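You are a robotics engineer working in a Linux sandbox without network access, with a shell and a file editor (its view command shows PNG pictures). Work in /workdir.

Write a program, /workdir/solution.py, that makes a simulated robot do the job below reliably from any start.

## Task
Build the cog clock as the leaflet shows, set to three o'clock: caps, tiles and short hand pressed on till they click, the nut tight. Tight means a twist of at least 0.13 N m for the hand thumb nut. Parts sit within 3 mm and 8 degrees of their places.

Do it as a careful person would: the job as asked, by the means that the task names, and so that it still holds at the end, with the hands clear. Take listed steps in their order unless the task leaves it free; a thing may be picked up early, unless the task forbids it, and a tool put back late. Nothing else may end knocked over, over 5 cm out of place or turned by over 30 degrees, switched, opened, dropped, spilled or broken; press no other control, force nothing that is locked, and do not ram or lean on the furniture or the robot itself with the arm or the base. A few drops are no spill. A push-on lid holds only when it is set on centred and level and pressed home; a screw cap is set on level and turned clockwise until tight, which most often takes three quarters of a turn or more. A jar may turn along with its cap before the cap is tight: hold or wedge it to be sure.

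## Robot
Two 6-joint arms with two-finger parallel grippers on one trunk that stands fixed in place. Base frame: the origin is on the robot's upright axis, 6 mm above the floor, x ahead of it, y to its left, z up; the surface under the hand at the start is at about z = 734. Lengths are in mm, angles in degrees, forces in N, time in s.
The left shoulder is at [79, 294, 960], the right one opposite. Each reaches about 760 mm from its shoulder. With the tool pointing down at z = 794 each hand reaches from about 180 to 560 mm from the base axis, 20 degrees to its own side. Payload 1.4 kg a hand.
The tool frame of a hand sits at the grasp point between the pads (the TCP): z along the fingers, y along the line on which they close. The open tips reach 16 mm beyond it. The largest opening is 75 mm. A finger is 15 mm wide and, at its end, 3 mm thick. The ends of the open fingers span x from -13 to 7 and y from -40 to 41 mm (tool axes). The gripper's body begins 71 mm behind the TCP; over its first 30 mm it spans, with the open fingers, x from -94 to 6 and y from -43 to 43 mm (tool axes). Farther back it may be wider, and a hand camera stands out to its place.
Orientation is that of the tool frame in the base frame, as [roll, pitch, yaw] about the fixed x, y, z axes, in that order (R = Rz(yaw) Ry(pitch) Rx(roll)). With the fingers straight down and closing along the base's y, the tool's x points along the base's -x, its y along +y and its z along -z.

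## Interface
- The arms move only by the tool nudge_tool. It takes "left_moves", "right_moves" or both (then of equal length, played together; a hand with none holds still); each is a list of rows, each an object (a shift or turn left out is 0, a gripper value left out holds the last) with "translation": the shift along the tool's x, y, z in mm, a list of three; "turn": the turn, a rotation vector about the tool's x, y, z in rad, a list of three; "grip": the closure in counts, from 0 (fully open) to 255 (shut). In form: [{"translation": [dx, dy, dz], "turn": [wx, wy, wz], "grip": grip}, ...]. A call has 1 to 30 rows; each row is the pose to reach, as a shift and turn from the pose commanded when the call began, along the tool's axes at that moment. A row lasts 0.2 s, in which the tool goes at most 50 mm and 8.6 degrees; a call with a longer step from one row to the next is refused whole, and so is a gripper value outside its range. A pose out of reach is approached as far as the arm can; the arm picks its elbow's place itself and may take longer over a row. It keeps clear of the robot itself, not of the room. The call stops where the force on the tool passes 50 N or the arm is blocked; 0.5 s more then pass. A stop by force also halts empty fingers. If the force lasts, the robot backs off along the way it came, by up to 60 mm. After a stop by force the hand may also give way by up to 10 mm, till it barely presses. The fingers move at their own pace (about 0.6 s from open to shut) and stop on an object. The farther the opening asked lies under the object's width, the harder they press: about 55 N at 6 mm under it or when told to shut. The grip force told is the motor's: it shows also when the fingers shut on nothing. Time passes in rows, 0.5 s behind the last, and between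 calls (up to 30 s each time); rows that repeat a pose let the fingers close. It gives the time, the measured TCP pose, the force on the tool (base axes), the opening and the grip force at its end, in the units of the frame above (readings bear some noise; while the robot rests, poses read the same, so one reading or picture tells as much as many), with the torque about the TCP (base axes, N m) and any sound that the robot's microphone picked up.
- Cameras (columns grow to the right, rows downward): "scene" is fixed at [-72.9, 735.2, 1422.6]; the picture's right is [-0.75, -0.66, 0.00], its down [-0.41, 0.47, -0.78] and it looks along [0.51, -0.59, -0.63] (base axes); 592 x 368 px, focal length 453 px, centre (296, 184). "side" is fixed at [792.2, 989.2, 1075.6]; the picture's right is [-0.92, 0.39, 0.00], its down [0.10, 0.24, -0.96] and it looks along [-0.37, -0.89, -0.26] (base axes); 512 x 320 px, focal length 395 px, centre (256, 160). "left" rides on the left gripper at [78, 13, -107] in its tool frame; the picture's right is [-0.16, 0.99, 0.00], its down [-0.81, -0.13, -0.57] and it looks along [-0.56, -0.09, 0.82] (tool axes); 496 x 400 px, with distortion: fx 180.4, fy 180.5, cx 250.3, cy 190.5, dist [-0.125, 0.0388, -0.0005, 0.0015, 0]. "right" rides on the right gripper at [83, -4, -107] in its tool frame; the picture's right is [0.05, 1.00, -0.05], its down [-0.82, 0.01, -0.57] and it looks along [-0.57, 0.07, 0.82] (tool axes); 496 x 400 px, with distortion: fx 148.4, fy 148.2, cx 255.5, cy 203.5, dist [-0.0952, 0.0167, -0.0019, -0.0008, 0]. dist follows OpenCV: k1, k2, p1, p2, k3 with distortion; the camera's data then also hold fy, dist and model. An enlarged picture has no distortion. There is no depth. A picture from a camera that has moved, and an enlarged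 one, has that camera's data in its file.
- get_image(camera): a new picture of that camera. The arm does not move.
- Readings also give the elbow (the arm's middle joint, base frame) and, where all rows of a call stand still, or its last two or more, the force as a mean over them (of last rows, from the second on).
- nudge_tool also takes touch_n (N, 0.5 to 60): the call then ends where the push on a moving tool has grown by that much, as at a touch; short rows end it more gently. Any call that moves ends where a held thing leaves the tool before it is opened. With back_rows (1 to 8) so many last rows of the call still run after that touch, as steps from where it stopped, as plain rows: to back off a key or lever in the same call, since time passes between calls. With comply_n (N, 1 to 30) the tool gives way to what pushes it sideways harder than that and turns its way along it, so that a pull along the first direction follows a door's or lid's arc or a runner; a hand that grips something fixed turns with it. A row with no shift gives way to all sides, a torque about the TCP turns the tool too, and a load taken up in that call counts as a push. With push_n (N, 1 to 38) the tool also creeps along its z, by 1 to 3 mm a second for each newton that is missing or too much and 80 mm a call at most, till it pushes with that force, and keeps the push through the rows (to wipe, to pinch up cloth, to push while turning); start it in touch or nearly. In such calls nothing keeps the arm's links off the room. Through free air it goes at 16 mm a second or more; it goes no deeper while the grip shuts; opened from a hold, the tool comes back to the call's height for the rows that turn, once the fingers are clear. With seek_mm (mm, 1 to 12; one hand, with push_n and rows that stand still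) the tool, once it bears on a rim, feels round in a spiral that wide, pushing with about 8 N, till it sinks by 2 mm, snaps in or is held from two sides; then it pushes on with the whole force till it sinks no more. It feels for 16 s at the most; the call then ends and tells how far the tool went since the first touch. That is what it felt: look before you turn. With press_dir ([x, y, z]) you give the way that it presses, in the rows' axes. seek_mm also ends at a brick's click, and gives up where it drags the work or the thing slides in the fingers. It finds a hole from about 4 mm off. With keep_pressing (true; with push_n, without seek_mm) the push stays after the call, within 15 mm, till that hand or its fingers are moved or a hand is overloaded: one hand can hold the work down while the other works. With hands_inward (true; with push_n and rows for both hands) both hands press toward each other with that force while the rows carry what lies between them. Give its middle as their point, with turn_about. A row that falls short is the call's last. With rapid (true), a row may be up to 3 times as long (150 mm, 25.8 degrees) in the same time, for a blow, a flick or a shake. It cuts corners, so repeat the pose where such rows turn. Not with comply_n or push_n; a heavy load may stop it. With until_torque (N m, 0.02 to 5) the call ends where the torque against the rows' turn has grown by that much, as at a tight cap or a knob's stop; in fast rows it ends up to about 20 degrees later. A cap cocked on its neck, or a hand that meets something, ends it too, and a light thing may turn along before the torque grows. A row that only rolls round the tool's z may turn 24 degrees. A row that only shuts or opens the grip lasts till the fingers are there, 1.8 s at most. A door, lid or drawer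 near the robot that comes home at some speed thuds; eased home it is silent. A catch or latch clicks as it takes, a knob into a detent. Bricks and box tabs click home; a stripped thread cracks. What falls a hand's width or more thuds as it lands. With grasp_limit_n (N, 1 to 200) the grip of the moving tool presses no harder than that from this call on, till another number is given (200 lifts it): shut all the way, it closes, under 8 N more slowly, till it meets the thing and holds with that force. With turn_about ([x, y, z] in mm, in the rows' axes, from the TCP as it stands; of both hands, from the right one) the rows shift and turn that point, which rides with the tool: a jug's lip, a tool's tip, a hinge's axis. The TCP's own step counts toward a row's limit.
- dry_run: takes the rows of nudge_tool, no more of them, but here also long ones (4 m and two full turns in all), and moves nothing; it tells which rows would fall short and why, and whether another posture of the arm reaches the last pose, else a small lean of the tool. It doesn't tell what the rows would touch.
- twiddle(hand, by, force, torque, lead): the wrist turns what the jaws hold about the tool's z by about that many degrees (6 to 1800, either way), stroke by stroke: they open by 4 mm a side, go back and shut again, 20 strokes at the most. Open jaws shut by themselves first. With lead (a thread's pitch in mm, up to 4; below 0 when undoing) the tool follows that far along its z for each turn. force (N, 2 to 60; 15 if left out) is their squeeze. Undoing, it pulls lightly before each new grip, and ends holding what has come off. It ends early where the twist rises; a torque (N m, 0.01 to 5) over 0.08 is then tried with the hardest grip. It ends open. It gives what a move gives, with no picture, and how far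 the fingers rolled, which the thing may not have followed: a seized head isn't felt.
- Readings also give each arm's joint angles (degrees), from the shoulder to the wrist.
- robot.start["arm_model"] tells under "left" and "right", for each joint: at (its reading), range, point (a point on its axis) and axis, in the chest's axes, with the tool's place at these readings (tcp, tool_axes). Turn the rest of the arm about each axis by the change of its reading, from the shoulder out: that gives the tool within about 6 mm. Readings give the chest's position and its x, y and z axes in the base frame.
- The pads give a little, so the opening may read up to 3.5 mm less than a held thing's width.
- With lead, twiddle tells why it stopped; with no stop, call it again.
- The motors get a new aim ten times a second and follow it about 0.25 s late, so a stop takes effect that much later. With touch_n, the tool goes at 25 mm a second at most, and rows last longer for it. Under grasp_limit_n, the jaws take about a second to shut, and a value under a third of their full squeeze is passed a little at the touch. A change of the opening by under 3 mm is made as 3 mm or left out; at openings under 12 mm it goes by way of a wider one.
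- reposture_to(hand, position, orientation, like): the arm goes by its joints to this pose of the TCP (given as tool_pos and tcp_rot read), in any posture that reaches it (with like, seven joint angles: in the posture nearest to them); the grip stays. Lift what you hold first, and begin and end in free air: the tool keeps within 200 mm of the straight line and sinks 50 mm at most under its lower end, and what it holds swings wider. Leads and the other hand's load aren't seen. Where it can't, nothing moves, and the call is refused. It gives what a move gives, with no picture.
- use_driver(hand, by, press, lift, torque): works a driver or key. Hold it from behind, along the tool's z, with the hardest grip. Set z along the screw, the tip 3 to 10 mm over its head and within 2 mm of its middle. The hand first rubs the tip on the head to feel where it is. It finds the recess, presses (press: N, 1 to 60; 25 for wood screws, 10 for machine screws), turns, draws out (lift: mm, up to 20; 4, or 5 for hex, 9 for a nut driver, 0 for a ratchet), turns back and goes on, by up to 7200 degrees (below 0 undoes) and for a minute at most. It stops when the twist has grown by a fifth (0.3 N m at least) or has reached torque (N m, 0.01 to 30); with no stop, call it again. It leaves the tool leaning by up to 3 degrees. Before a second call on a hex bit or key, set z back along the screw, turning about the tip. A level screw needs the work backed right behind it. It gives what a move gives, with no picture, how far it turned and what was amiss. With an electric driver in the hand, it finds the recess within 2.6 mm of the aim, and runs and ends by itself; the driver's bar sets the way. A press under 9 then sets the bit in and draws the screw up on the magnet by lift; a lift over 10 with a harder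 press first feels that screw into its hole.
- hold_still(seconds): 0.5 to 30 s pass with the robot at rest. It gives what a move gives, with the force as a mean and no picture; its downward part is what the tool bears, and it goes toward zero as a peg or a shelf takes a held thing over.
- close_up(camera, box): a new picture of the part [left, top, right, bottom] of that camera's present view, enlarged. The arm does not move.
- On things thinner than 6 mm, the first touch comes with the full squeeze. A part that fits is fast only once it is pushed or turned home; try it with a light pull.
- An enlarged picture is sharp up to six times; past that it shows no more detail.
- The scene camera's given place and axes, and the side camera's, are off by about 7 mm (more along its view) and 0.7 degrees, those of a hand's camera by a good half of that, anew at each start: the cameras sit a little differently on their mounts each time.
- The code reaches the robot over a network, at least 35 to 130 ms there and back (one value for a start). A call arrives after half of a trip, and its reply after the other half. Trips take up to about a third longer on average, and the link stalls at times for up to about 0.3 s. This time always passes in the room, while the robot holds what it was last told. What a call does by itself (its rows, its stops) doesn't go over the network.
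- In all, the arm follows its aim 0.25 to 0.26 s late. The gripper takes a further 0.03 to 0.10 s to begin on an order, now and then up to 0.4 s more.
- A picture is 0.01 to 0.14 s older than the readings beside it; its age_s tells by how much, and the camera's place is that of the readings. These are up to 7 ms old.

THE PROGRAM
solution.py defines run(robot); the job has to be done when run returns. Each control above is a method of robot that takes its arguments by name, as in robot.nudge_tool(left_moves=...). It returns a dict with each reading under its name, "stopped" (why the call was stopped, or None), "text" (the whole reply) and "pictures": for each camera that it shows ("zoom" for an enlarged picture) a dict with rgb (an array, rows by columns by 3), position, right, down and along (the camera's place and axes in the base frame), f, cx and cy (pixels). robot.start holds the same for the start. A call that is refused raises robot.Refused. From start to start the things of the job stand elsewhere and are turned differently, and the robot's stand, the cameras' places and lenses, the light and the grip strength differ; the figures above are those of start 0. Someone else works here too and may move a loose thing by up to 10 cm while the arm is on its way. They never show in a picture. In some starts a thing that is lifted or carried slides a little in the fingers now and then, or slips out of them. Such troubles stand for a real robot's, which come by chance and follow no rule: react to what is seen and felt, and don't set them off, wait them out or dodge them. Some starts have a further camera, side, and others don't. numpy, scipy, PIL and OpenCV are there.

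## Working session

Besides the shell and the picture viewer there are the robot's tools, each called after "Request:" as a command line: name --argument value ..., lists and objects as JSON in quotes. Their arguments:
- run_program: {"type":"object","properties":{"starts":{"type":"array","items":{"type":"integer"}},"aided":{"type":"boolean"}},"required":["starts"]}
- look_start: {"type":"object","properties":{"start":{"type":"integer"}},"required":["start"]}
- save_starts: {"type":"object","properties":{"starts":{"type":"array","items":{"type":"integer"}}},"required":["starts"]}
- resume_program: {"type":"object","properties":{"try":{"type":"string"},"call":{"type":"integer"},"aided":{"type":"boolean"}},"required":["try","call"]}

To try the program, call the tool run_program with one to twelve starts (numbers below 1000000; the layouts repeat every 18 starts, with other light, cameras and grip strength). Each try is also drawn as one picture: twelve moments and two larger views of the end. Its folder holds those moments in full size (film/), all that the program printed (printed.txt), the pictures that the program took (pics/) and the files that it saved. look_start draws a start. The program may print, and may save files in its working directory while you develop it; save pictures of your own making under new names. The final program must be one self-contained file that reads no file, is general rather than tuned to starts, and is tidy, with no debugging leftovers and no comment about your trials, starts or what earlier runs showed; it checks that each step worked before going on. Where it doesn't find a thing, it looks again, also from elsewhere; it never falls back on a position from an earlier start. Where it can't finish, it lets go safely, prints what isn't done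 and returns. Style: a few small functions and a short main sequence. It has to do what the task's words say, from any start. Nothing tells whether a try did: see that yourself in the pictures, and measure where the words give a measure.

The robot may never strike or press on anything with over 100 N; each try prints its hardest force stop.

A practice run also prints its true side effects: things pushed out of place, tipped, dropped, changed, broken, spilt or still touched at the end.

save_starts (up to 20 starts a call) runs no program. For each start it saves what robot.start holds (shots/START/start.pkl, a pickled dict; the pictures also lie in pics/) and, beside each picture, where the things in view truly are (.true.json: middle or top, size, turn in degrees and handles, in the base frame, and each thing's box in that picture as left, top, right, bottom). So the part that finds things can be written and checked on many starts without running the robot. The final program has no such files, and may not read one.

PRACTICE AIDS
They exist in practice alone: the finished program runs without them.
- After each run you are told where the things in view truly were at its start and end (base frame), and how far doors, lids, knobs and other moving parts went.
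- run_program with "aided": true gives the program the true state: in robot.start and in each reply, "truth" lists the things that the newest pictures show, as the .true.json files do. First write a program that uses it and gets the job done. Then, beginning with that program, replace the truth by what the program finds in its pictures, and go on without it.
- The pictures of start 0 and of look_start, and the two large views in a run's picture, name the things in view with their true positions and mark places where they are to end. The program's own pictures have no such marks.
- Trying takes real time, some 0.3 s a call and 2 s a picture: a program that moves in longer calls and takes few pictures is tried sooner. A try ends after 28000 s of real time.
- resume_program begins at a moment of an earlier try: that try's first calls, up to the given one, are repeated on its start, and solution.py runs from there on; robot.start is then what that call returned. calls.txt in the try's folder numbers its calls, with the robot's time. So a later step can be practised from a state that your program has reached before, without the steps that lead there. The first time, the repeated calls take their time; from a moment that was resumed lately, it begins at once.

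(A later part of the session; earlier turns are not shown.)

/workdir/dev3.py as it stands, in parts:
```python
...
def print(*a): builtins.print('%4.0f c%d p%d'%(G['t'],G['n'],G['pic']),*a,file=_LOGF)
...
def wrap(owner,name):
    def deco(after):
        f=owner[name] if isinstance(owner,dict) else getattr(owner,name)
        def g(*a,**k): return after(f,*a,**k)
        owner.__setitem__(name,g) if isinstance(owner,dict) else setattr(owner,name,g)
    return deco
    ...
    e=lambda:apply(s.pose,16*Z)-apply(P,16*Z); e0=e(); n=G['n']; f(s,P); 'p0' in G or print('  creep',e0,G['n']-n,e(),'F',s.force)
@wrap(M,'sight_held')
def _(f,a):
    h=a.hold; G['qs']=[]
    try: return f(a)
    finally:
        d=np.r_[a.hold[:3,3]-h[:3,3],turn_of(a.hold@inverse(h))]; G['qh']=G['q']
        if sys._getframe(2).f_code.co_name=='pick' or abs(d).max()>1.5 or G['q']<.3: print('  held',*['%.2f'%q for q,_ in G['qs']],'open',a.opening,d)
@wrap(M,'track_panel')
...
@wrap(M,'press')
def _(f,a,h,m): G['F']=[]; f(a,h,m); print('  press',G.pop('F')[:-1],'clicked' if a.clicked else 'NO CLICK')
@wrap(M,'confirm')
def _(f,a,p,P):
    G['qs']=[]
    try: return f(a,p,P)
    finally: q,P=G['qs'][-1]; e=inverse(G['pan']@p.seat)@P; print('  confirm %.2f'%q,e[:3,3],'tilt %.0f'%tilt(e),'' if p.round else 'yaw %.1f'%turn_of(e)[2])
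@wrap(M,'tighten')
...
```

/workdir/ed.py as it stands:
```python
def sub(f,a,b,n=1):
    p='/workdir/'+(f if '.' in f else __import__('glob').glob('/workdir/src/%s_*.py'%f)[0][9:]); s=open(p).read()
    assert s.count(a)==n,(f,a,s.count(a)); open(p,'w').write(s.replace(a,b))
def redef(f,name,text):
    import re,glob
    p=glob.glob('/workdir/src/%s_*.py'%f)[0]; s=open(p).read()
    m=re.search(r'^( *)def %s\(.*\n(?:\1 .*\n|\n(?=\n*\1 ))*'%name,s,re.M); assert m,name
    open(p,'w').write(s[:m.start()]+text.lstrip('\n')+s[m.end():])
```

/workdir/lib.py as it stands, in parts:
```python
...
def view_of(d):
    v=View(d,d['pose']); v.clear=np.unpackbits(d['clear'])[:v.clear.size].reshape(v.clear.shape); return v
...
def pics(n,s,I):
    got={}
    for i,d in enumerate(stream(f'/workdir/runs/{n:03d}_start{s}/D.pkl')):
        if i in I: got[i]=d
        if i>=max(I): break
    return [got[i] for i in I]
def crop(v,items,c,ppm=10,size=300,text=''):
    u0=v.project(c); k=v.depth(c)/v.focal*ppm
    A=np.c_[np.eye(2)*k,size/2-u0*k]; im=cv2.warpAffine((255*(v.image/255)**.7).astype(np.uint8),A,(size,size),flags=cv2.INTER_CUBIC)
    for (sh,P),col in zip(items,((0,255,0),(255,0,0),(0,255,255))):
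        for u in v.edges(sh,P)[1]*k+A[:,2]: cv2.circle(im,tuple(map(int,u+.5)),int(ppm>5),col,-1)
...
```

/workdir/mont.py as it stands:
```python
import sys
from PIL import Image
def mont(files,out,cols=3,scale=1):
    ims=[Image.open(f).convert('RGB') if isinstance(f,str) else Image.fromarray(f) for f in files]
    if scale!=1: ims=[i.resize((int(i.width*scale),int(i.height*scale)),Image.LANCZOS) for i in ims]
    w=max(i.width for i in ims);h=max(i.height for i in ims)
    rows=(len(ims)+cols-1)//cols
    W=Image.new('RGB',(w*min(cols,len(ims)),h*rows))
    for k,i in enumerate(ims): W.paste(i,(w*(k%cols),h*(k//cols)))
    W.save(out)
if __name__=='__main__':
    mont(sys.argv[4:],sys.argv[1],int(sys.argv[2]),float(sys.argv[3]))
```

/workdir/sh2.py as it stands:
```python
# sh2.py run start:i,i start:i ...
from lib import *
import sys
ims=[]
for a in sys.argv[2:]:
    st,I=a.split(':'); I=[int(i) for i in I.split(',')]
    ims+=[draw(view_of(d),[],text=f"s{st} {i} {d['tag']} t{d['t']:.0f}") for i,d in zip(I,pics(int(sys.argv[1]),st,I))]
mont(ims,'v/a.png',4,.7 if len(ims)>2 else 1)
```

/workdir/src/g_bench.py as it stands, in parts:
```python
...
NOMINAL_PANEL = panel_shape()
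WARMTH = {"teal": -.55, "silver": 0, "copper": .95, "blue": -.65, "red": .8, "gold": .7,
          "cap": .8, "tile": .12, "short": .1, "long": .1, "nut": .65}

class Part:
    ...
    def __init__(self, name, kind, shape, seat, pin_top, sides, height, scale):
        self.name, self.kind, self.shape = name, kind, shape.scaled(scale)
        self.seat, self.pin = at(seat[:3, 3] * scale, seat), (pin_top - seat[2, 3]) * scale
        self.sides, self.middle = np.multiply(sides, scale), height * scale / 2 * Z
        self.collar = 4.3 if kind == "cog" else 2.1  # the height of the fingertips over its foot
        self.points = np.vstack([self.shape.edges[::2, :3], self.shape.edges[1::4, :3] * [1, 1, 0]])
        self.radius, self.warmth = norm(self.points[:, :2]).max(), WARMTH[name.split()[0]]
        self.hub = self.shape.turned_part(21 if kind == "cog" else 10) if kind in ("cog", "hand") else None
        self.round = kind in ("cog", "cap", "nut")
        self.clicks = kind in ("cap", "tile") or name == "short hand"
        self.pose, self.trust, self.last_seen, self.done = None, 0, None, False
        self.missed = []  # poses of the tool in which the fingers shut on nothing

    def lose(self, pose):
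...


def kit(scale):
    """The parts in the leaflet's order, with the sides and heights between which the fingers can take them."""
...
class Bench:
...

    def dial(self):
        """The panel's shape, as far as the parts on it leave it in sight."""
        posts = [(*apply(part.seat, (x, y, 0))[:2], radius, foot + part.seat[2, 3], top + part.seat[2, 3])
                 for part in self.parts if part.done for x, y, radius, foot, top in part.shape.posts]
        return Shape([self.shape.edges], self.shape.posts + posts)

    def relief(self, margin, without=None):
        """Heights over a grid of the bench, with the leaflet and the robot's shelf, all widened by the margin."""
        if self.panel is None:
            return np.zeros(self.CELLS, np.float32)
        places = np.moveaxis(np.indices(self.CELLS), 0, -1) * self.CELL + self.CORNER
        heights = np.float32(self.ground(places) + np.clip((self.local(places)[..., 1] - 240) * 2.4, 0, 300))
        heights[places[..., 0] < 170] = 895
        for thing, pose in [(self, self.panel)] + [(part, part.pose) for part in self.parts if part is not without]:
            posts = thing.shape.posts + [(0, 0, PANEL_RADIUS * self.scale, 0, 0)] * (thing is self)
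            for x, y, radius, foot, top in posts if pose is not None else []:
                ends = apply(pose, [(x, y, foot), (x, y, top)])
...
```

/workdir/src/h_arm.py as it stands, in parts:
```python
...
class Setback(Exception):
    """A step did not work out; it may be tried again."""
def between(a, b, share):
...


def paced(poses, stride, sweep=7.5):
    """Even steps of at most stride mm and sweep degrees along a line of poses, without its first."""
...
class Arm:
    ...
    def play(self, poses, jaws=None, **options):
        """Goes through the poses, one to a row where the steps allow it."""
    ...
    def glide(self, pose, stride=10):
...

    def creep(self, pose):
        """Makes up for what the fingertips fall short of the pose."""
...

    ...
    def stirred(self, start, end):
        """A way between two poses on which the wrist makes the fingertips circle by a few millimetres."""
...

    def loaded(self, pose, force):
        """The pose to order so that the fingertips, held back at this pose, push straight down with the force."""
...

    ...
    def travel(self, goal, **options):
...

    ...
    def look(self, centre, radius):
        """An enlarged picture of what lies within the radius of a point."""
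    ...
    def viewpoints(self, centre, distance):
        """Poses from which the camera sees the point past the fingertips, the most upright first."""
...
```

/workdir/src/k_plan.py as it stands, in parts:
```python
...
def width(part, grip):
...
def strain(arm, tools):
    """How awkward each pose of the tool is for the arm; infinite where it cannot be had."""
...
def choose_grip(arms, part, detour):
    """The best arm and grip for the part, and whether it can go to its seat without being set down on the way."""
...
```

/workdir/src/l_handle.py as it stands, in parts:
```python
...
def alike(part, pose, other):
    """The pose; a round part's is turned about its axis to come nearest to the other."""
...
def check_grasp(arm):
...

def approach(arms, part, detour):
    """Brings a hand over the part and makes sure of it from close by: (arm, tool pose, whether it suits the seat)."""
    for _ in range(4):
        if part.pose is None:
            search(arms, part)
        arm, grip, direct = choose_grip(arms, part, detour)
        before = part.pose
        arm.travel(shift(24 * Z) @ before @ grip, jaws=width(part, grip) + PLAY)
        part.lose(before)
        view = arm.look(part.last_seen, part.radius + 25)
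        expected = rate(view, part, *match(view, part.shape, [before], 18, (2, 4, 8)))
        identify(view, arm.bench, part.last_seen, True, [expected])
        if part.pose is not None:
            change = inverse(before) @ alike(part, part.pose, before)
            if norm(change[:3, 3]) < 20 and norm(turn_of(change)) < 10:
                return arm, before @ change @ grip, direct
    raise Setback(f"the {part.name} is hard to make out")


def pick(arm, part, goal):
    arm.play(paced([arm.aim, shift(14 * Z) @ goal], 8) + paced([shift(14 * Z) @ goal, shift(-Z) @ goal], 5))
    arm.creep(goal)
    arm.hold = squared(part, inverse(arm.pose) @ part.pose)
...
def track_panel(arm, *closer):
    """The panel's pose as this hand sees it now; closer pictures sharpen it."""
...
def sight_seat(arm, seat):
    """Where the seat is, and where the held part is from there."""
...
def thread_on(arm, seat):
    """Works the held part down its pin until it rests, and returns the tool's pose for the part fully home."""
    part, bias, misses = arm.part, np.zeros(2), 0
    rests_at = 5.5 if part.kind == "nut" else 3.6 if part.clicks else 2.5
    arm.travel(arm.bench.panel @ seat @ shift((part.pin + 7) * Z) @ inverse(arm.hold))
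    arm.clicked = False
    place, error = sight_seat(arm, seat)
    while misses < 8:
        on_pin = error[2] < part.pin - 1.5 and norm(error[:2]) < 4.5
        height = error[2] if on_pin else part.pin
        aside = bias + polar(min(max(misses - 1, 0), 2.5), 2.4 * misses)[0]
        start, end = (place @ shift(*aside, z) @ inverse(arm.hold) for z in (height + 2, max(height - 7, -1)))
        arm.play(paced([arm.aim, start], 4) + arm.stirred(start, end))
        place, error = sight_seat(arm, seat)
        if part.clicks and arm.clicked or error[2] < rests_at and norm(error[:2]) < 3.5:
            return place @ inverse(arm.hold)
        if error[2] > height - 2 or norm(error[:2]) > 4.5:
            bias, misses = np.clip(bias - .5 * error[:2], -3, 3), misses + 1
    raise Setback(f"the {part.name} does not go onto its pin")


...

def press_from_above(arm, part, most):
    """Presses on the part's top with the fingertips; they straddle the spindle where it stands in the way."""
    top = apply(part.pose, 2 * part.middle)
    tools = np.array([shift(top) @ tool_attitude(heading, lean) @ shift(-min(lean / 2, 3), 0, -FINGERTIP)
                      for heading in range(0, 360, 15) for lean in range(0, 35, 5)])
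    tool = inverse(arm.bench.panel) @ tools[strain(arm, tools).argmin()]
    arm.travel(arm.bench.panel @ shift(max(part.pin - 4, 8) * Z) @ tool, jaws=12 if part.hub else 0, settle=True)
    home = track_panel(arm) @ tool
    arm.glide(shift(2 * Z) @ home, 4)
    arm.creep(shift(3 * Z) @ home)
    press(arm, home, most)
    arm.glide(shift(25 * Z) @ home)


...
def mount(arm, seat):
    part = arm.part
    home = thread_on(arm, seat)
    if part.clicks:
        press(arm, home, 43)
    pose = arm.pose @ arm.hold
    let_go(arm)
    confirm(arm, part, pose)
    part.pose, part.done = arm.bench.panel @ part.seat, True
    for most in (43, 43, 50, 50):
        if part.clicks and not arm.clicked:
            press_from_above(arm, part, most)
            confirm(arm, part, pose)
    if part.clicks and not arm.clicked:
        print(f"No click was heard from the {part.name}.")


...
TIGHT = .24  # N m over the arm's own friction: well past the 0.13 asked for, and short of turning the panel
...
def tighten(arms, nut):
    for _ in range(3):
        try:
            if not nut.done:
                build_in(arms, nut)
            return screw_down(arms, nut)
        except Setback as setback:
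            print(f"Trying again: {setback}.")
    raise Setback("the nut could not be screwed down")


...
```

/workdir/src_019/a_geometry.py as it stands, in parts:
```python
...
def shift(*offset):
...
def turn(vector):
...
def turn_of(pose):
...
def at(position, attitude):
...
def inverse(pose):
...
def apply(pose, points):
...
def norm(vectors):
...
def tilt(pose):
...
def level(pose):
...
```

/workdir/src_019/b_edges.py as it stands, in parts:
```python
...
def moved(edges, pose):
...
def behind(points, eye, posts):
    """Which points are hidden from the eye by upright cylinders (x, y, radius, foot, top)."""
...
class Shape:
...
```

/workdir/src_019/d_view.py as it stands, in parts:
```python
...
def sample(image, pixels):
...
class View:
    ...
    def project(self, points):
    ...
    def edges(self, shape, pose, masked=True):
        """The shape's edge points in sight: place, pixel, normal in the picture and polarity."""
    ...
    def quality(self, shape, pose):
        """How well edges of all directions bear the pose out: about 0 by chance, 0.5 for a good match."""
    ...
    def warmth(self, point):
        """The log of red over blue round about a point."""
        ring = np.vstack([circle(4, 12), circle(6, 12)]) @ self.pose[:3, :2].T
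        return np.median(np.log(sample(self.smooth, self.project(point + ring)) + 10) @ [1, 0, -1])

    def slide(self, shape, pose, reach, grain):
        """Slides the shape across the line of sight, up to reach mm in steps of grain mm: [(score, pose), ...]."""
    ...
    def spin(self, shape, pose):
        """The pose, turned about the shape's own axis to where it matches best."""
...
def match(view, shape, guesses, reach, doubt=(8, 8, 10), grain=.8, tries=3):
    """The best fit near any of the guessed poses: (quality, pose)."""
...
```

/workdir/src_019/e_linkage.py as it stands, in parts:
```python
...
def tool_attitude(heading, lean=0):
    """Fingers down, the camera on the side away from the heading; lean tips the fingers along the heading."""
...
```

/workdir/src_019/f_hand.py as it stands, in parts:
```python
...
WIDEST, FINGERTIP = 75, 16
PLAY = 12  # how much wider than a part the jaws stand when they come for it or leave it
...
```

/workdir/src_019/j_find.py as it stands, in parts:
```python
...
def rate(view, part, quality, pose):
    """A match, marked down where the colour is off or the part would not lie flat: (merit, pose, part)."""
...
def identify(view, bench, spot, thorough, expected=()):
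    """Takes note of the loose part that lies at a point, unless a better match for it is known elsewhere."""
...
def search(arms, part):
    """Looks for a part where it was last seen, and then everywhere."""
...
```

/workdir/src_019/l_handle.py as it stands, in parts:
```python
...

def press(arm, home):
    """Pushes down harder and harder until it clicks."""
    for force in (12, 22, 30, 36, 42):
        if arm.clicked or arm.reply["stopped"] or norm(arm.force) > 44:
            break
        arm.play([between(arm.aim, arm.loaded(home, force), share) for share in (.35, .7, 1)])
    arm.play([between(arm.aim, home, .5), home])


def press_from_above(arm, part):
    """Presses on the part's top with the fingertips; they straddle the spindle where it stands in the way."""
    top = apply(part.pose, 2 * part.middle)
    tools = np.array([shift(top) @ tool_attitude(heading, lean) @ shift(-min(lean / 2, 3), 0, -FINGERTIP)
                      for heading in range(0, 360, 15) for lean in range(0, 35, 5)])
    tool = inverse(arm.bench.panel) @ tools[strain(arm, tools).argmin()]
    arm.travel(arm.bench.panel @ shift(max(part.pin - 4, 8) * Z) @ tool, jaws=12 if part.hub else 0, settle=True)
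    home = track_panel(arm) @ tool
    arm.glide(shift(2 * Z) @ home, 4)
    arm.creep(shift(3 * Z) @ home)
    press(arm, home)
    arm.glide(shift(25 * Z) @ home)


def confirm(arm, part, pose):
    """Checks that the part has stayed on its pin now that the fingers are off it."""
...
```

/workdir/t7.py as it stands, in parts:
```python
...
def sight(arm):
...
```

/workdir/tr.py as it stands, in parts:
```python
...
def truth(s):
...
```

```bash
cd /workdir && cat > lg.sh <<'E'
#!/bin/bash
# lg.sh run [width] [max lines] : anomalies only
for d in /workdir/runs/$(printf %03d $1)_start*; do echo "== ${d##*_}"; grep -E "Trying|Not done|No click|NO CLICK|search|TIGHT|END|Error|withdraw|missing \['|   ! " $d/log.txt | grep -v "heard: snap$" | cut -c1-${2:-150} | awk -v m=${3:-8} '{a[NR]=$0} END{for(i=1;i<=NR;i++) if(i<=m-2||i>NR-2) print a[i]; else if(i==m-1) print "   ... " NR-m " more"}'; done
E
for s in 2 8 14; do echo "=== $s"; grep -A16 "PART tile XII" runs/020_start$s/log.txt | cut -c1-150; grep calibrated runs/020_start$s/log.txt | cut -c1-90; done; cat tr.py | head -30
```

```text
=== 2
 540 c407 p204 PART tile XII
 540 c407 p204  plan right lean 10/9 j4 114 STAGED cost 1.1
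 546 c409 p205   id tile XII [ 409. -284.] z-3.9 tilt 0 ( tile XII 0.54 tile XII 0.54 )
 549 c412 p205   creep [-1.1  1.5  0.8] 2 [ 0.8 -0.1 -0.5] F [-3.9 -0.5  1.6]
 551 c415 p206   held 0.65 open 28.1 [ 1.1 -0.2  0.8  0.6 -0.1 -0.6]
 551 c415 p206   seatcost inf j4 14
 560 c419 p206  set down tile XII [ 550.8 -340.1  746.9]
 560 c419 p206  plan right lean 45/45 j4 71 direct cost 4.0
 568 c422 p207   id tile XII [ 553. -340.] z-3.5 tilt 1 ( tile XII 0.47 tile XII 0.47 )
 572 c425 p207   creep [-0.7  2.   0.1] 2 [-0.1 -0.3 -0.7] F [-5.5 -0.9  0.9]
 575 c428 p208   held 0.36 0.34 open 28.1 [-0.5 -0.1 -0.2 -0.2  1.3 -0.1]
 575 c428 p208   seatcost 3.7 j4 52
 579 c430 p209   held 0.03 0.16 open 28.1 [0. 0. 0. 0. 0. 0.]
 579 c430 p209 Trying again: the tile XII does not sit right in the fingers.
 587 c434 p209  set down tile XII [ 590.3 -336.5  743.1]
 587 c434 p209  plan right lean 45/45 j4 104 direct cost 4.1
 590 c436 p210   id tile XII [ 593. -336.] z-3.6 tilt 1 ( tile XII 0.45 tile XII 0.45 )
  69 c47 p23 calibrated [545.1 -18.4 769.4   0.   -0.  -85.2] 0.963 [-0.9  0.2  0.1 -1.2 -
=== 8
 601 c446 p222 PART tile XII
 601 c446 p222  plan right lean 10/10 j4 108 STAGED cost 0.1
 606 c448 p223   id tile XII [ 429. -261.] z-1.1 tilt 0 ( tile XII 0.55 tile XII 0.55 )
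 608 c450 p223   creep [-1.8  0.1  0.3] 1 [-0.1 -0.1  0.1] F [-5.5 -0.9  2.1]
 610 c453 p224   held 0.63 open 28.1 [ 0.6 -0.   0.8  0.1  1.5  0. ]
 610 c453 p224   seatcost inf j4 14
 618 c457 p224  set down tile XII [402.1 -57.2 749.8]
 618 c457 p224  plan left lean 30/30 j4 82 direct cost 1.5
 628 c460 p225   id tile XII [405. -60.] z+0.3 tilt 1 ( tile XII 0.56 tile XII 0.56 )
 631 c462 p225   creep [0.1 1.6 0.3] 1 [-0.3  0.2 -0.1] F [-1.3  1.   2. ]
 633 c465 p226   held 0.54 open 28.1 [-0.8 -0.1 -0.5  0.2  0.3  0.3]
 633 c465 p226   seatcost 1.9 j4 44
 638 c468 p228   seat 0.48 0.41 [ 3.2  1.9 15.1 -0.8 -0.1 -1. ] F [-1.1 -0.3  1.5]
 643 c470 p229   held 0.05 0.19 open 28.1 [ 6.4  1.6 -0.1 -0.9 34.9  0.5]
 643 c471 p230   seat 0.19 0.43 [ -1.5  -5.3  -2.2 -34.8   1.   -0. ] F [-2.3 -0.4  4.3]
 647 c472 p230    ! nudge_tool stopped in row 12 (left hand): the force on the tool passed its limit at 51 N (the readings are from after the stop); t
 647 c473 p231   held -0.12 0.01 open 28.1 [0. 0. 0. 0. 0. 0.]
  73 c47 p23 calibrated [513.2  73.3 772.6  -0.    0.  -85.1] 0.971 [ 0.7 -0.1 -0.2  1.7 -
=== 14
 593 c437 p198 PART tile XII
 593 c437 p198  plan right lean 10/10 j4 105 STAGED cost 0.5
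 602 c440 p199   id tile XII [ 428. -226.] z-5.3 tilt 1 ( tile XII 0.58 tile XII 0.58 )
 606 c444 p199   creep [-1.7 -1.1  0.5] 3 [-0.8  0.4 -1.1] F [ 4.5 -0.2  1.1]
 608 c447 p200   held 0.64 open 17.0 [-0.6  0.1 -0.6 -0.1 -0.2 -0.7]
 608 c447 p200   seatcost inf j4 14
 616 c451 p200  set down tile XII [411.3 -46.7 766.6]
 616 c451 p200  plan left lean 30/30 j4 96 direct cost 1.3
 626 c454 p201   id tile XII [410. -49.] z+0.4 tilt 1 ( tile XII 0.58 tile XII 0.58 )
 630 c457 p201   creep [0.4 1.9 0.9] 2 [0.4 0.4 0.1] F [-4.2  3.8  1.1]
 632 c460 p202   held 0.52 open 28.5 [ 1.4 -0.2  0.9  0.6 -0.3 -0.2]
 632 c460 p202   seatcost 1.8 j4 45
 636 c463 p204   seat 0.45 0.37 [ 2.6 -4.7 14.9 -1.2 -0.1 -1.2] F [ 0.6 -0.7  2. ]
 640 c465 p205   held 0.27 0.28 open 28.5 [ 0.  -0.  -0.   0.1  0.2 -0.1]
 640 c466 p206   seat 0.28 0.40 [ 2.5  4.4  5.5  0.8 -0.2 -0.4] F [-11.    3.4   2.8]
 644 c468 p207   held 0.07 0.19 open 28.5 [ 0.2 -0.8 -4.5  0.7 28.2 -0.5]
 644 c469 p208   seat 0.19 0.38 [  0.9  -1.8   6.1 -27.9  -1.3   0.3] F [-9.3  3.2  0.6]
  73 c47 p23 calibrated [528.2 137.4 789.7   0.    0.  -88.6] 0.985 [-1.3  0.3 -0.1  3.6  
import pickle,numpy as np,json,os
def truth(s):
    T={}
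    for c in ['scene','left','right','side']:
        f=f'shots/{s}/pics/000_{c}.true.json'
        if os.path.exists(f):
            for t in json.load(open(f))['things']:
                T[(t['name'],tuple(t['centre']))]=t
    return list(T.values())
def short(n):
    return n.replace('number ','').replace(' cog wheel','').replace(' clock hand','').replace(' tile','').replace('arbor ','').replace('hand thumb ','').replace('clock ','')
```

```bash
cd /workdir && python - <<'E'
from tr import truth
import numpy as np
for s in range(18):
    T=truth(s)
    p=[v for k,v in T.items() if 'panel' in k][0]
    print(s,p)
E
```

```text
Traceback (most recent call last):
  File "<stdin>", line 5, in <module>
AttributeError: 'list' object has no attribute 'items'
```

```bash
cd /workdir && python - <<'E'
from tr import truth
import numpy as np
for s in range(18):
    T=truth(s)
    p=[v for v in T if 'panel' in v['name']]
    print(s,[(v['centre'],v['size'],v.get('turn')) for v in p][:1])
print(sorted({v['name'] for v in T}))
E
python sh2.py 20 2:208,209 8:227,228,229,230 14:205,207
```

```text
0 [([515.0, 174.0, 791.0], [238.0, 259.0, 92.0], None)]
1 []
2 [([545.0, -24.0, 787.0], [231.0, 252.0, 90.0], None)]
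3 []
4 []
5 []
6 [([485.0, 127.0, 805.0], [236.0, 256.0, 91.0], None)]
7 []
8 []
9 [([445.0, 74.0, 795.0], [231.0, 251.0, 89.0], None)]
10 []
11 [([537.0, 134.0, 793.0], [233.0, 253.0, 90.0], None)]
12 []
13 []
14 []
15 [([529.0, 66.0, 795.0], [226.0, 246.0, 88.0], None)]
16 []
17 [([503.0, 163.0, 792.0], [222.0, 242.0, 86.0], None)]
['arbor cap', 'blue cog wheel', 'clock board', 'clock panel', 'copper cog wheel', 'gold cog wheel', 'hand thumb nut', 'long clock hand', 'number nine tile', 'number six tile', 'number three tile', 'number twelve tile', 'red cog wheel', 'short clock hand', 'silver cog wheel', 'teal cog wheel']
```

View /workdir/v/a.png

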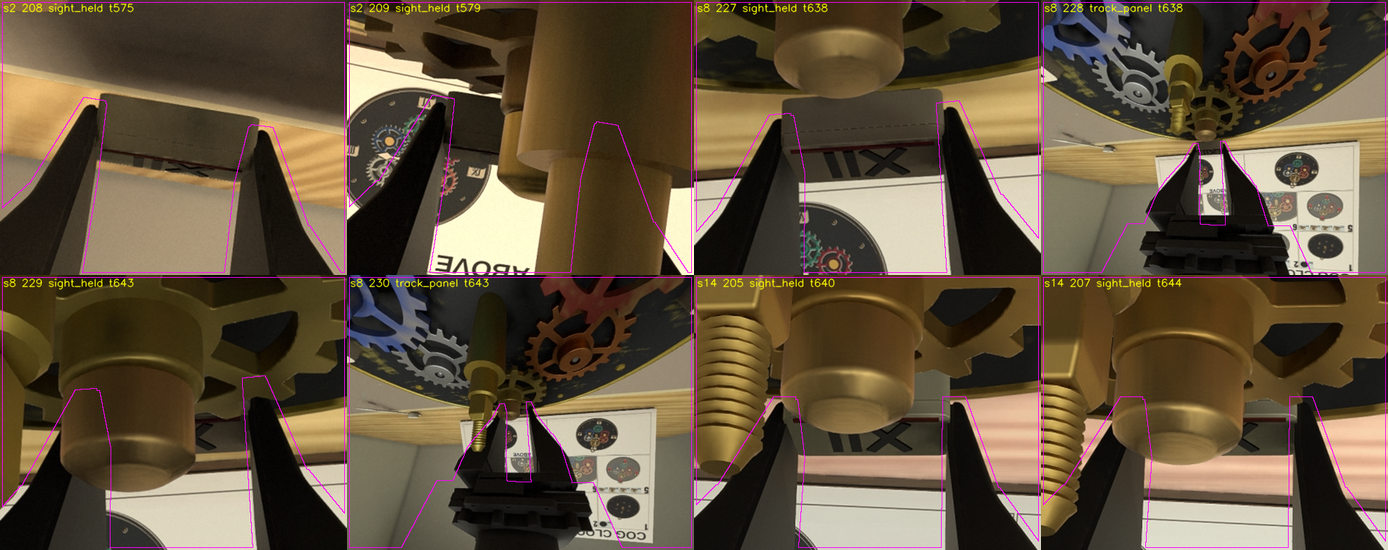

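```bash
cd /workdir && for d in runs/019_start* runs/020_start*; do python - $d <<'E'
import sys,re,numpy as np
part=''
for l in open(sys.argv[1]+'/log.txt'):
    if 'PART' in l: part=l.split('PART')[1].strip()
    if ' held ' in l and '[' in l:
        d=np.array(l.split('[')[1].split(']')[0].split(),float)
        if (abs(d[:3]).max()>2.5 or abs(d[3:]).max()>5) and part!='tile XII': print(sys.argv[1][5:],part,l.strip()[:110])
    if 'left the tool' in l: print(sys.argv[1][5:],part,l.strip()[:130])
E
done
```

```text
019_start1 teal cog 167 c114 p72   held 0.16 0.37 open 14.6 [   0.9    1.6   -2.2 -121.9    6.5  -97.8]
019_start3 short hand 649 c486 p243   held 0.24 0.35 open 15.4 [-0.5 -0.2  0.1 -0.5 -2.5 -6.8]
019_start5 gold cog 328 c222 p126   held 0.18 0.46 open 14.7 [ -1.   -0.   -0.1   5.2  -0.4 -54.6]
019_start5 cap at 4 368 c248 p139   held 0.29 0.44 open 13.6 [ 5.2 -0.8  3.6  1.4  8.4 -0.2]
019_start9 blue cog 265 c203 p119   held 0.20 0.48 open 15.1 [-0.5  0.1  0.3 -1.1  0.  -5.5]
020_start0 cap at 8 398 c290 p150   held 0.26 0.37 open 14.6 [  1.5   1.1   1.8   1.  -34.4   0. ]
020_start11 teal cog 148 c108 p66   held 0.25 0.52 open 16.0 [ -0.1   0.4   0.1  -2.4 -14.1  -0.9]
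020_start5 silver cog 208 c136 p82   held 0.20 0.36 open 14.3 [ 0.1  0.   0.  21.9  0.1 83.4]
020_start5 red cog 296 c198 p111   held 0.19 0.41 open 14.3 [ 0.  -0.1 -0.1  1.1 -0.5  6.6]
020_start5 cap at 4 374 c253 p139   held 0.30 0.47 open 13.6 [ 5.3  0.1  3.  -1.   7.   0.1]
020_start6 cap at 8 358 c282 p155   held 0.19 0.32 open 14.4 [ 4.5  1.1  3.4  0.2  9.  -0.1]
```

```bash
cd /workdir && sed -n '/PART cap at 4/,/search/p' runs/020_start5/log.txt | cut -c1-160 | tail -32; grep -B3 -A3 "c217 p119" runs/020_start11/log.txt | cut -c1-160 | head -12
```

```text
 350 c239 p134 PART cap at 4
 350 c239 p134  plan right lean 5/5 j4 136 direct cost 2.9
 359 c242 p135   id cap at 4 [ 304. -318.] z-4.6 tilt 2 ( cap at 4 0.56 nut 0.51 )
 363 c245 p135   creep [-1.6 -0.6  0.3] 2 [ 0.1  0.3 -0.8] F [-2.1  0.7  0.3]
 365 c248 p136   held 0.24 0.30 open 13.6 [ 0.  -0.1 -0.  -0.   0.4  0. ]
 365 c248 p136   seatcost 0.1 j4 83
 370 c250 p137   held 0.25 0.29 open 13.6 [ 0.  -0.  -0.  -0.   0.1 -0. ]
 370 c251 p138   seat 0.29 0.45 [-0.7  0.2 15.7  0.1  0.1  0.2] F [-0.5  0.1  1.8]
 374 c253 p139   held 0.30 0.47 open 13.6 [ 5.3  0.1  3.  -1.   7.   0.1]
 374 c254 p140   seat 0.47 0.47 [-5.  -0.3 -2.7  0.9  6.9  0.1] F [2.7 2.3 3.7]
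 378 c256 p141   held 0.21 0.26 open 13.6 [-0.1 -0.4  0.  -0.  -0.   0. ]
 378 c257 p142   seat 0.26 0.44 [ 2.4 -0.8  2.8  0.1 -0.1  0.2] F [-0.5 -1.4  4.5]
 395 c270 p142   press [14, 17, 15, 13, 12, 18, 21, 25, 27, 27, 34, 36] NO CLICK
 398 c274 p144   confirm 0.22 [ 3.3 -3.2 -2.5] tilt 2 
 398 c274 p144 Trying again: the cap at 4 does not sit squarely on its pin.
 398 c274 p144  search cap at 4 [374.5 -50.6 816.1]
 275 c215 p118   confirm 0.48 [-0.2 -0.4 -0.4] tilt 0 
 275 c215 p118 PART gold cog
 275 c215 p118  plan left lean 25/12 j4 103 direct cost 0.3
 280 c217 p119   no [422. 475. 743.] ( nut 0.24 gold cog 0.23 )
 280 c217 p119  search gold cog [421.9 474.7 743.1]
 285 c220 p121   id gold cog [425. 473.] z-12.7 tilt 15 ( gold cog 0.47 nut 0.35 )
 285 c220 p121  plan left lean 25/12 j4 103 direct cost 0.3
 290 c222 p122   no [424. 474. 743.] ( nut 0.27 cap at 8 0.25 )
```

```bash
cd /workdir && cat > an19.py <<'E'
from lib import *
ims=[]
for run,st,I in ((20,5,(136,137,139,141)),(20,6,(153,155)),(20,0,(150,))):
    for i,d in zip(I,pics(run,st,I)):
        v=view_of(d); p=[p for p in kit(d['scale']) if p.name==d['part']][0]
        P=d['tool']@d['hold']
        ims.append(crop(v,[(p.shape,P)],apply(P,p.middle),10,340,f's{st} {i} {d["tag"]} {v.quality(p.shape,P):.2f}'))
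d=pics(20,11,[119])[0]; v=view_of(d); ims.append(crop(v,[],d['centre'],4,340,'w %.2f'%v.warmth(d['centre'])))
mont(ims,'v/a.png',4,1)
E
python an19.py
```

```text
(no output)
```

View /workdir/v/a.png

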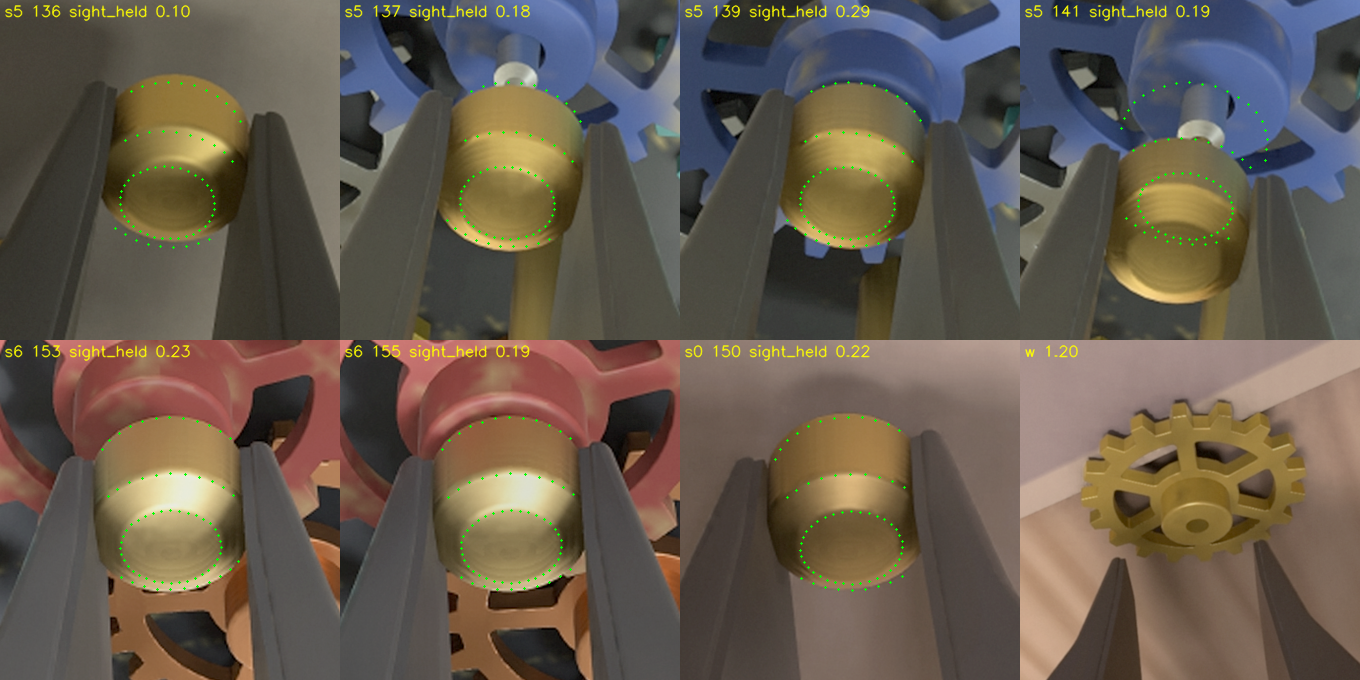

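```bash
cd /workdir && for d in runs/019_start{1,3,5,7,9} runs/020_start{0,1,2,6,8,14}; do echo "== ${d#runs/}"; awk '/PART/{p=$5" "$6" "$7} / press /{ $1=$2=$3=$4=""; printf "%s:%s;", p, $0} END{print ""}' $d/log.txt | sed 's/  */ /g; s/, /,/g; s/clicked/+/g; s/cap at /c/g; s/tile //g'; done; sed -n '/PART tile VI/,/Trying/p' runs/020_start1/log.txt | cut -c1-130; sed -n '/c309 p154/,+6p' runs/020_start0/log.txt | cut -c1-130
```

```text
== 019_start1
c4: 3 +;c8: 3 +;c12: 3 +;IX : 3 +;VI : 5 NO CLICK;VI : 5 NO CLICK;VI : 5 NO CLICK;VI : 5 NO CLICK;III : 5 NO CLICK;III : 3 +;XII : 3 +;
== 019_start3
c4: 3 +;c8: 3 +;c12: 3 +;IX : 3 +;VI : 1 +;III : 2 +;XII : 3 +;short hand : 1 +;
== 019_start5
c4: 5 NO CLICK;c4: 5 NO CLICK;c4: 1 +;c8: 1 +;c12: 1 +;IX : 5 NO CLICK;IX : 5 +;VI : 2 +;III : 2 +;
== 019_start7
c4: 2 +;c8: 2 +;c12: 2 +;IX : 2 +;VI : 2 +;III : 3 +;XII : 2 +;short hand : 2 +;
== 019_start9
c4: 3 +;c8: 3 +;c12: 3 +;IX : 3 +;VI : 2 +;III : 3 +;XII : 3 +;short hand : 2 +;
== 020_start0
c4: [10,21] +;c8: [11,16,24,25,25,27,30,31,33,38,42,46] NO CLICK;c8: [12,20] +;c12: [13,22,25] +;IX : [13,21,26] +;VI : [12,22,26] +;III : [12,21,27] +;XII : [15,22,27] +;short hand : [12] +;
== 020_start1
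c4: [15,23] +;c8: [14,22,25] +;c12: [13,21,25] +;IX : [15,20,25] +;VI : [14,17,26,25,24,27,29,27,29,32,36,41] NO CLICK;VI : [16,21,27] +;III : [13,20,24] +;XII : [11,19,25] +;short hand : [10] +;
== 020_start2
c4: [16,22] +;c8: [15,22] +;c12: [16,26] +;IX : [11] +;VI : [] +;III : [12] +;
== 020_start6
c4: [14,22,28] +;c8: [9,15,22,24,27,29,31] +;c12: [15,22] +;IX : [12,21] +;VI : [11] +;III : [10] +;XII : [14] +;short hand : [14] +;
== 020_start8
c4: [14,21,26] +;c8: [14,21,27] +;c12: [13,21] +;IX : [12] +;VI : [] +;III : [] +;
== 020_start14
c4: [10,18,24] +;c8: [14,22,26] +;c12: [14,19,25] +;IX : [] +;VI : [9] +;III : [] +;
 512 c374 p180 PART tile VI
 512 c374 p180  plan right lean 20/20 j4 48 STAGED cost 0.7
 522 c377 p181   id tile VI [528.  -7.] z-3.2 tilt 0 ( tile VI 0.60 tile VI 0.60 )
 524 c379 p181   creep [-1.3  0.7  2.1] 1 [-0.8  0.  -0.5] F [-5.4 -2.6  2.7]
 527 c382 p182   held 0.62 open 21.3 [-0.2  0.1 -0.2 -0.1  0.7  0.5]
 527 c382 p182   seatcost inf j4 14
 534 c386 p182  set down tile VI [388.3  12.4 750.8]
 534 c386 p182  plan left lean 10/10 j4 85 direct cost 0.3
 544 c389 p183   id tile VI [395.   8.] z-0.2 tilt 1 ( tile VI 0.59 tile VI 0.59 )
 549 c393 p183   creep [-0.2  0.8  1.2] 3 [ 0.5 -0.7  0. ] F [-0.8  1.6  0.7]
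 551 c396 p184   held 0.57 open 21.3 [-0.5 -0.  -0.4  0.1 -0.1  0.1]
 551 c396 p184   seatcost 0.1 j4 105
 556 c399 p186   seat 0.54 0.46 [ 0.3 -2.6 14.9 -0.3 -0.3 -0.6] F [-0.4  0.3  1.8]
 560 c402 p188   seat 0.57 0.44 [-0.4 -0.1  1.   0.1  0.3  0. ] F [-0.9  1.3  4.1]
 576 c415 p188   press [14, 17, 26, 25, 24, 27, 29, 27, 29, 32, 36, 41] NO CLICK
 578 c419 p190   confirm 0.66 [0.6 0.2 1.1] tilt 1 yaw 6.5
 578 c419 p190 Trying again: the tile VI does not sit squarely on its pin.
 421 c309 p154   press [11, 16, 24, 25, 25, 27, 30, 31, 33, 38, 42, 46] NO CLICK
 424 c313 p156   confirm 0.63 [-0.7 -0.6  0. ] tilt 1 
 433 c319 p157   creep [-1.8  0.6  1.7] 3 [ 0.8 -0.2 -1.2] F [ 2.9 -0.1 -0.2]
 436 c321 p157    ! nudge_tool heard: snap
 436 c322 p157   press [12, 20] clicked
 438 c325 p159   confirm 0.45 [ 0.5  0.1 -0.6] tilt 2 
 438 c325 p159 PART cap at 12
```

```bash
cd /workdir && ls runs/019_start1 | head -20; sed -n '/PART tile VI/,/PART tile XII/p' runs/019_start1/log.txt | grep -E "PART|seat |press|confirm|held" | cut -c1-130
```

```text
D.pkl
S.pkl
calls.txt
film
film.png
log.txt
pics
printed.txt
solution.py
 507 c367 p174 PART tile VI
 522 c375 p176   held 0.62 open 21.3 [-0.7  0.1 -0.7 -0.2  0.8 -0.1]
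 545 c387 p178   held 0.57 open 21.3 [ 0.3 -0.   0.1 -0.1 -0.   0.1]
 550 c390 p180   seat 0.55 0.47 [ 1.5 -3.4 16.2 -0.1 -0.  -0.9] F [0.3 0.  1.2]
 553 c393 p182   seat 0.55 0.46 [-1.3 -2.   4.9 -0.4  0.4 -0.2] F [ 1.2  0.  12.1]
 557 c396 p184   seat 0.57 0.44 [-0.1  0.2  0.7 -0.   0.3 -0.1] F [-2.8  1.5  3.4]
 565 c402 p184   press 5 NO CLICK
 567 c406 p186   confirm 0.66 [-0.  -0.6  1. ] tilt 0 yaw -0.0
 581 c416 p187   press 5 NO CLICK
 596 c429 p188   press 5 NO CLICK
 612 c442 p189   press 5 NO CLICK
 613 c443 p189 PART tile III
 623 c450 p191   held 0.60 open 15.9 [-0.5 -0.  -0.4 -0.  -0.2  0.4]
 626 c453 p193   seat 0.61 0.48 [-2.5 -0.5 11.2  0.   1.2  0.7] F [ 3.7 -1.8 -0.4]
 630 c456 p195   seat 0.62 0.47 [-0.2 -0.1  1.2  0.1  0.4  0.3] F [-7.3  4.3  0.8]
 638 c462 p195   press 5 NO CLICK
 640 c466 p197   confirm 0.64 [-0.1 -0.2  1.2] tilt 1 yaw -8.6
 654 c476 p198   press 3 clicked
 656 c477 p198 PART tile XII
```

```bash
cd /workdir && rm -rf src_020 && cp -r src src_020 && python - <<'E'
from ed import *
redef('g','dial','''
    def dial(self):
        """The panel's shape with the caps, as far as the parts on it leave it in sight."""
        built = [part for part in self.parts if part.done]
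        posts = [(*apply(part.seat, (x, y, 0))[:2], radius, foot + part.seat[2, 3], top + part.seat[2, 3])
                 for part in built for x, y, radius, foot, top in part.shape.posts]
        caps = [moved(part.shape.edges, part.seat) for part in built if part.kind == "cap"]
        return Shape([self.shape.edges] + caps, self.shape.posts + posts)

    def unhidden(self, view, shape, pose):
        """The shape without the edges that the clock hides from the camera, and the share that is left."""
        local, eye = inverse(self.panel) @ pose, apply(inverse(self.panel), view.pose[:3, 3])
        posts = [np.add(post, (0, 0, 1.5, 0, 1.5)) for post in self.dial().posts if norm(post[:2] - local[:2, 3]) > 14]
        rest = Shape([shape.edges[~behind(apply(local, shape.edges[:, :3]), eye, posts)]], shape.posts)
        return rest, len(view.edges(rest, pose)[0]) / max(len(view.edges(shape, pose)[0]), 1)
''')
sub('g','''self.collar = 4.3 if kind == "cog" else 2.1  # the height of the fingertips over its foot''',
 '''self.collar = {"cog": 4.3, "cap": 3, "tile": 3.3}.get(kind, 2.1)  # the fingertips' height over its foot''')
sub('g','''WARMTH = {"teal": -.55, "silver": 0, "copper": .95, "blue": -.65, "red": .8, "gold": .7,
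          "cap": .8, "tile": .12, "short": .1, "long": .1, "nut": .65}''','''WARMTH = {"teal": -.5, "silver": 0, "copper": .8, "blue": -.5, "red": .8, "gold": .7,
          "cap": .8, "tile": .12, "short": .1, "long": .1, "nut": .65}''')
sub('d','''        return np.median(np.log(sample(self.smooth, self.project(point + ring)) + 10) @ [1, 0, -1])''',
'''        return np.clip(np.median(np.log(sample(self.smooth, self.project(point + ring)) + 10) @ [1, 0, -1]), -.6, .9)''')
redef('l','sight_held','''
def find_slipped(view, part, tool, hold):
    """The best match for a part that has tipped or slid in the fingers, marked down by how far: (merit, pose)."""
    pads = (FINGERTIP - 3) * Z
    guesses = [tool @ shift(pads) @ turn(tip * Y) @ shift(-pads) @ hold for tip in range(-42, 43, 7)]
    guesses += [view.spin(part.shape, view.slide(part.hub, guess, 6, .5)[0][1]) for guess in guesses if part.hub]
    quality, pose = match(view, part.shape, guesses, 5, (4, 4, 2), grain=.5, tries=5)
    change = inverse(tool @ hold) @ pose
    return (quality > .33) * (quality - .06 - .03 * norm(change[:3, 3]) - .003 * tilt(change)), pose


def sight_held(arm):
    """Measures how the part sits in the fingers, unless it is hidden, and returns the picture."""
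    check_grasp(arm)
    part = arm.part
    view = arm.look(apply(arm.pose @ arm.hold, part.middle), part.radius + 16)
    tool = view.pose @ inverse(arm.mount)
    shape, in_sight = arm.bench.unhidden(view, part.shape, tool @ arm.hold)
    hits = [match(view, shape, [tool @ arm.hold], 2, (1, 2, .3), grain=.35, tries=2)] if in_sight > .5 else [(0, None)]
    if in_sight > .8 and hits[0][0] < .42:
        hits.append(find_slipped(view, part, tool, arm.hold))
    quality, pose = max(hits, key=lambda hit: hit[0])
    if quality > .13:
        arm.hold = inverse(tool) @ pose
    elif in_sight > .8:
        raise Setback(f"the {part.name} does not sit right in the fingers")
    return view
''')
redef('l','approach','''
def approach(arms, part, detour):
    """Brings a hand over the part and makes sure of it from close by: (arm, tool pose, whether it suits the seat)."""
    for attempt in range(4):
        just_seen = part.pose is None and attempt > 1
        if part.pose is None:
            search(arms, part)
        arm, grip, direct = choose_grip(arms, part, detour)
        before = part.pose
        arm.travel(shift(24 * Z) @ before @ grip, jaws=width(part, grip) + PLAY)
        part.lose(before)
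        view = arm.look(part.last_seen, part.radius + 25)
        expected = rate(view, part, *match(view, part.shape, [before], 18, (2, 4, 8)))
        identify(view, arm.bench, part.last_seen, True, [expected])
        if part.pose is None and just_seen:
            part.pose = before
        if part.pose is not None:
            change = inverse(before) @ alike(part, part.pose, before)
            if norm(change[:3, 3]) < 20 and norm(turn_of(change)) < 10:
                return arm, before @ change @ grip, direct
    raise Setback(f"the {part.name} is hard to make out")
''')
sub('l','''        arm.play(paced([arm.aim, start], 4) + arm.stirred(start, end))
        place, error = sight_seat(arm, seat)
        if part.clicks and arm.clicked or error[2] < rests_at and norm(error[:2]) < 3.5:
''','''        arm.play(paced([arm.aim, start], 4) + arm.stirred(start, end))
        if part.clicks and arm.clicked:
            return arm.pose
        place, error = sight_seat(arm, seat)
        if error[2] < rests_at and norm(error[:2]) < 3.5:
''')
redef('l','press','''
def press(arm, home):
    """Pushes straight down, harder and harder, until it clicks; the orders follow the arm as its joints give."""
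    for force in (12, 22, 30, 35, 39, 42, 44, 44, 44):
        if arm.clicked or arm.reply["stopped"] or norm(arm.force) > 42:
            break
        goal = arm.loaded(home if force < 30 else arm.pose, force)
        arm.play([between(arm.aim, goal, share) for share in (.35, .7, 1)])
    arm.play([between(arm.aim, home, share) for share in (.35, .7, 1)])
''')
redef('l','press_from_above','''
def press_from_above(arm, part):
    """Presses on the part's top with the fingertips; they straddle the spindle where it stands in the way."""
    top = apply(part.pose, 2 * part.middle)
    tools = np.array([shift(top) @ tool_attitude(heading, lean) @ shift(-min(lean / 2, 4), 0, -FINGERTIP)
                      for heading in range(0, 360, 10) for lean in range(0, 55, 5)])
    tool = inverse(arm.bench.panel) @ tools[strain(arm, tools).argmin()]
    arm.travel(arm.bench.panel @ shift(max(part.pin - 4, 8) * Z) @ tool, jaws=12 if part.hub else 0, settle=True)
    home = track_panel(arm) @ tool
    arm.glide(shift(2 * Z) @ home, 4)
    arm.creep(shift(3 * Z) @ home)
    arm.glide(shift(-4 * Z) @ arm.aim, 2)
    press(arm, home)
    arm.glide(shift(25 * Z) @ home)
''')
redef('l','confirm','''
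def sight_seated(arm, part, pose):
    """How well the part is seen at its seat, and its pose from there."""
    place = track_panel(arm) @ part.seat
    pose = at(place[:3, 3], level(pose))
    guesses = [pose @ turn(by * Z) @ turn(droop * Y) for by in (-12, -6, -3, 0, 3, 6, 12)
               for droop in ((0, 5, 10) if part.kind == "hand" else (0,))]
    view = arm.look(apply(pose, part.middle), part.radius + 20)
    shape, in_sight = arm.bench.unhidden(view, part.shape, pose)
    quality, pose = match(view, shape, guesses, 6, (2, 4, 2), grain=.5, tries=9) if in_sight > .7 else (0, pose)
    return quality, inverse(place) @ pose


def confirm(arm, part, pose):
    """Checks that the part sits squarely on its pin with the fingers off it; returns its height over its seat."""
    quality, error = sight_seated(arm, part, pose)
    if quality < .25 or norm(error[:2, 3]) > 3:
        for viewpoint in arm.viewpoints(pose[:3, 3], 260)[:1]:
            arm.travel(viewpoint)
            quality, error = sight_seated(arm, part, pose)
    askew = quality > .2 and not part.round and abs(turn_of(error)[2]) > 5 + 3 * arm.clicked
    if askew or not arm.clicked and (quality < .2 or norm(error[:2, 3]) > 4):
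        part.lose(arm.bench.panel @ part.seat @ error)
        raise Setback(f"the {part.name} does not sit squarely on its pin")
    return error[2, 3]
''')
sub('l','press(arm, home, 43)','press(arm, home)')
sub('l','''    for most in (43, 43, 50, 50):
        if part.clicks and not arm.clicked:
            press_from_above(arm, part, most)''','''    for _ in range(3):
        if part.clicks and not arm.clicked:
            press_from_above(arm, part)''')
sub('dev3.py','''def _(f,a,h,m): G['F']=[]; f(a,h,m);''','''def _(f,a,h): G['F']=[]; f(a,h);''')
sub('dev3.py','''@wrap(M,'confirm')
def _(f,a,p,P):
    G['qs']=[]
    try: return f(a,p,P)
    finally: q,P=G['qs'][-1]; e=inverse(G['pan']@p.seat)@P; print(''','''@wrap(Bench,'unhidden')
def _(f,*a): r=f(*a); G['vis']=r[1]; return r
@wrap(M,'sight_seated')
def _(f,a,p,P):
    q,e=f(a,p,P)
    try: return q,e
    finally: print(''')
sub('dev3.py',"""G['qh']=G['q']
        if sys._getframe(2).f_code.co_name=='pick' or abs(d).max()>1.5 or G['q']<.3: print('  held',*['%.2f'%q for q,_ in G['qs']],'open',a.opening,d)""",
"""G['qh']=G['qs'][0][0] if G['qs'] else 0
        if sys._getframe(2).f_code.co_name=='pick' or abs(d).max()>1.5 or G['qh']<.2: print('  held',*['%.2f'%q for q,_ in G['qs']],'vis %.1f'%G.get('vis',1),'open',a.opening,d)""")
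E
cat t20.py; grep -n "PART tile XII\|PART tile VI" runs/020_start{1,2,8,14}/log.txt
```

```text
def main(robot):
    bench=Bench(); left,right=arms=[Arm(robot,s,bench) for s in('left','right')]; left.partner,right.partner=right,left
    calibrate(arms,bench); arm=left; rec=[]
    for hour,lean in ((6,0),(6,12),(12,30)):
        top=apply(bench.panel@on_dial(hour,78),0*Z)
        tool=inverse(bench.panel)@shift(top)@tool_attitude(arm.linkage.heading(top),lean)@shift(-3,0,-FINGERTIP)
        arm.travel(bench.panel@shift(10*Z)@tool,jaws=0,settle=True)
        home=track_panel(arm)@tool; p0=bench.panel
        arm.glide(shift(2*Z)@home,4); print('lean',lean,'tau/10N',arm.linkage.torques(arm.linkage.angles(home),top,-10*Z).round(1))
        for force in (12,22,30,38,46,54,62,70):
            if arm.reply['stopped'] or norm(arm.force)>44: break
            arm.play([between(arm.aim,arm.loaded(home,force),s) for s in(.35,.7,1)])
            print(force,'F',arm.force,'tip',apply(arm.pose,16*Z)-apply(home,16*Z),'dq',arm.linkage.angles(arm.order)-arm.linkage.angles(arm.reading),'q',arm.linkage.angles(arm.pose)-arm.linkage.angles(home))
        arm.play([between(arm.aim,home,.5),home]); arm.glide(shift(10*Z)@home); track_panel(arm); print('panel',pv(inverse(p0)@bench.panel))
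runs/020_start1/log.txt:172: 512 c374 p180 PART tile VI
runs/020_start1/log.txt:214: 637 c470 p212 PART tile XII
runs/020_start2/log.txt:174: 488 c367 p188 PART tile VI
runs/020_start2/log.txt:196: 540 c407 p204 PART tile XII
runs/020_start8/log.txt:176: 466 c359 p187 PART tile VI
runs/020_start8/log.txt:225: 601 c446 p222 PART tile XII
runs/020_start14/log.txt:184: 522 c383 p180 PART tile VI
runs/020_start14/log.txt:213: 593 c437 p198 PART tile XII
```

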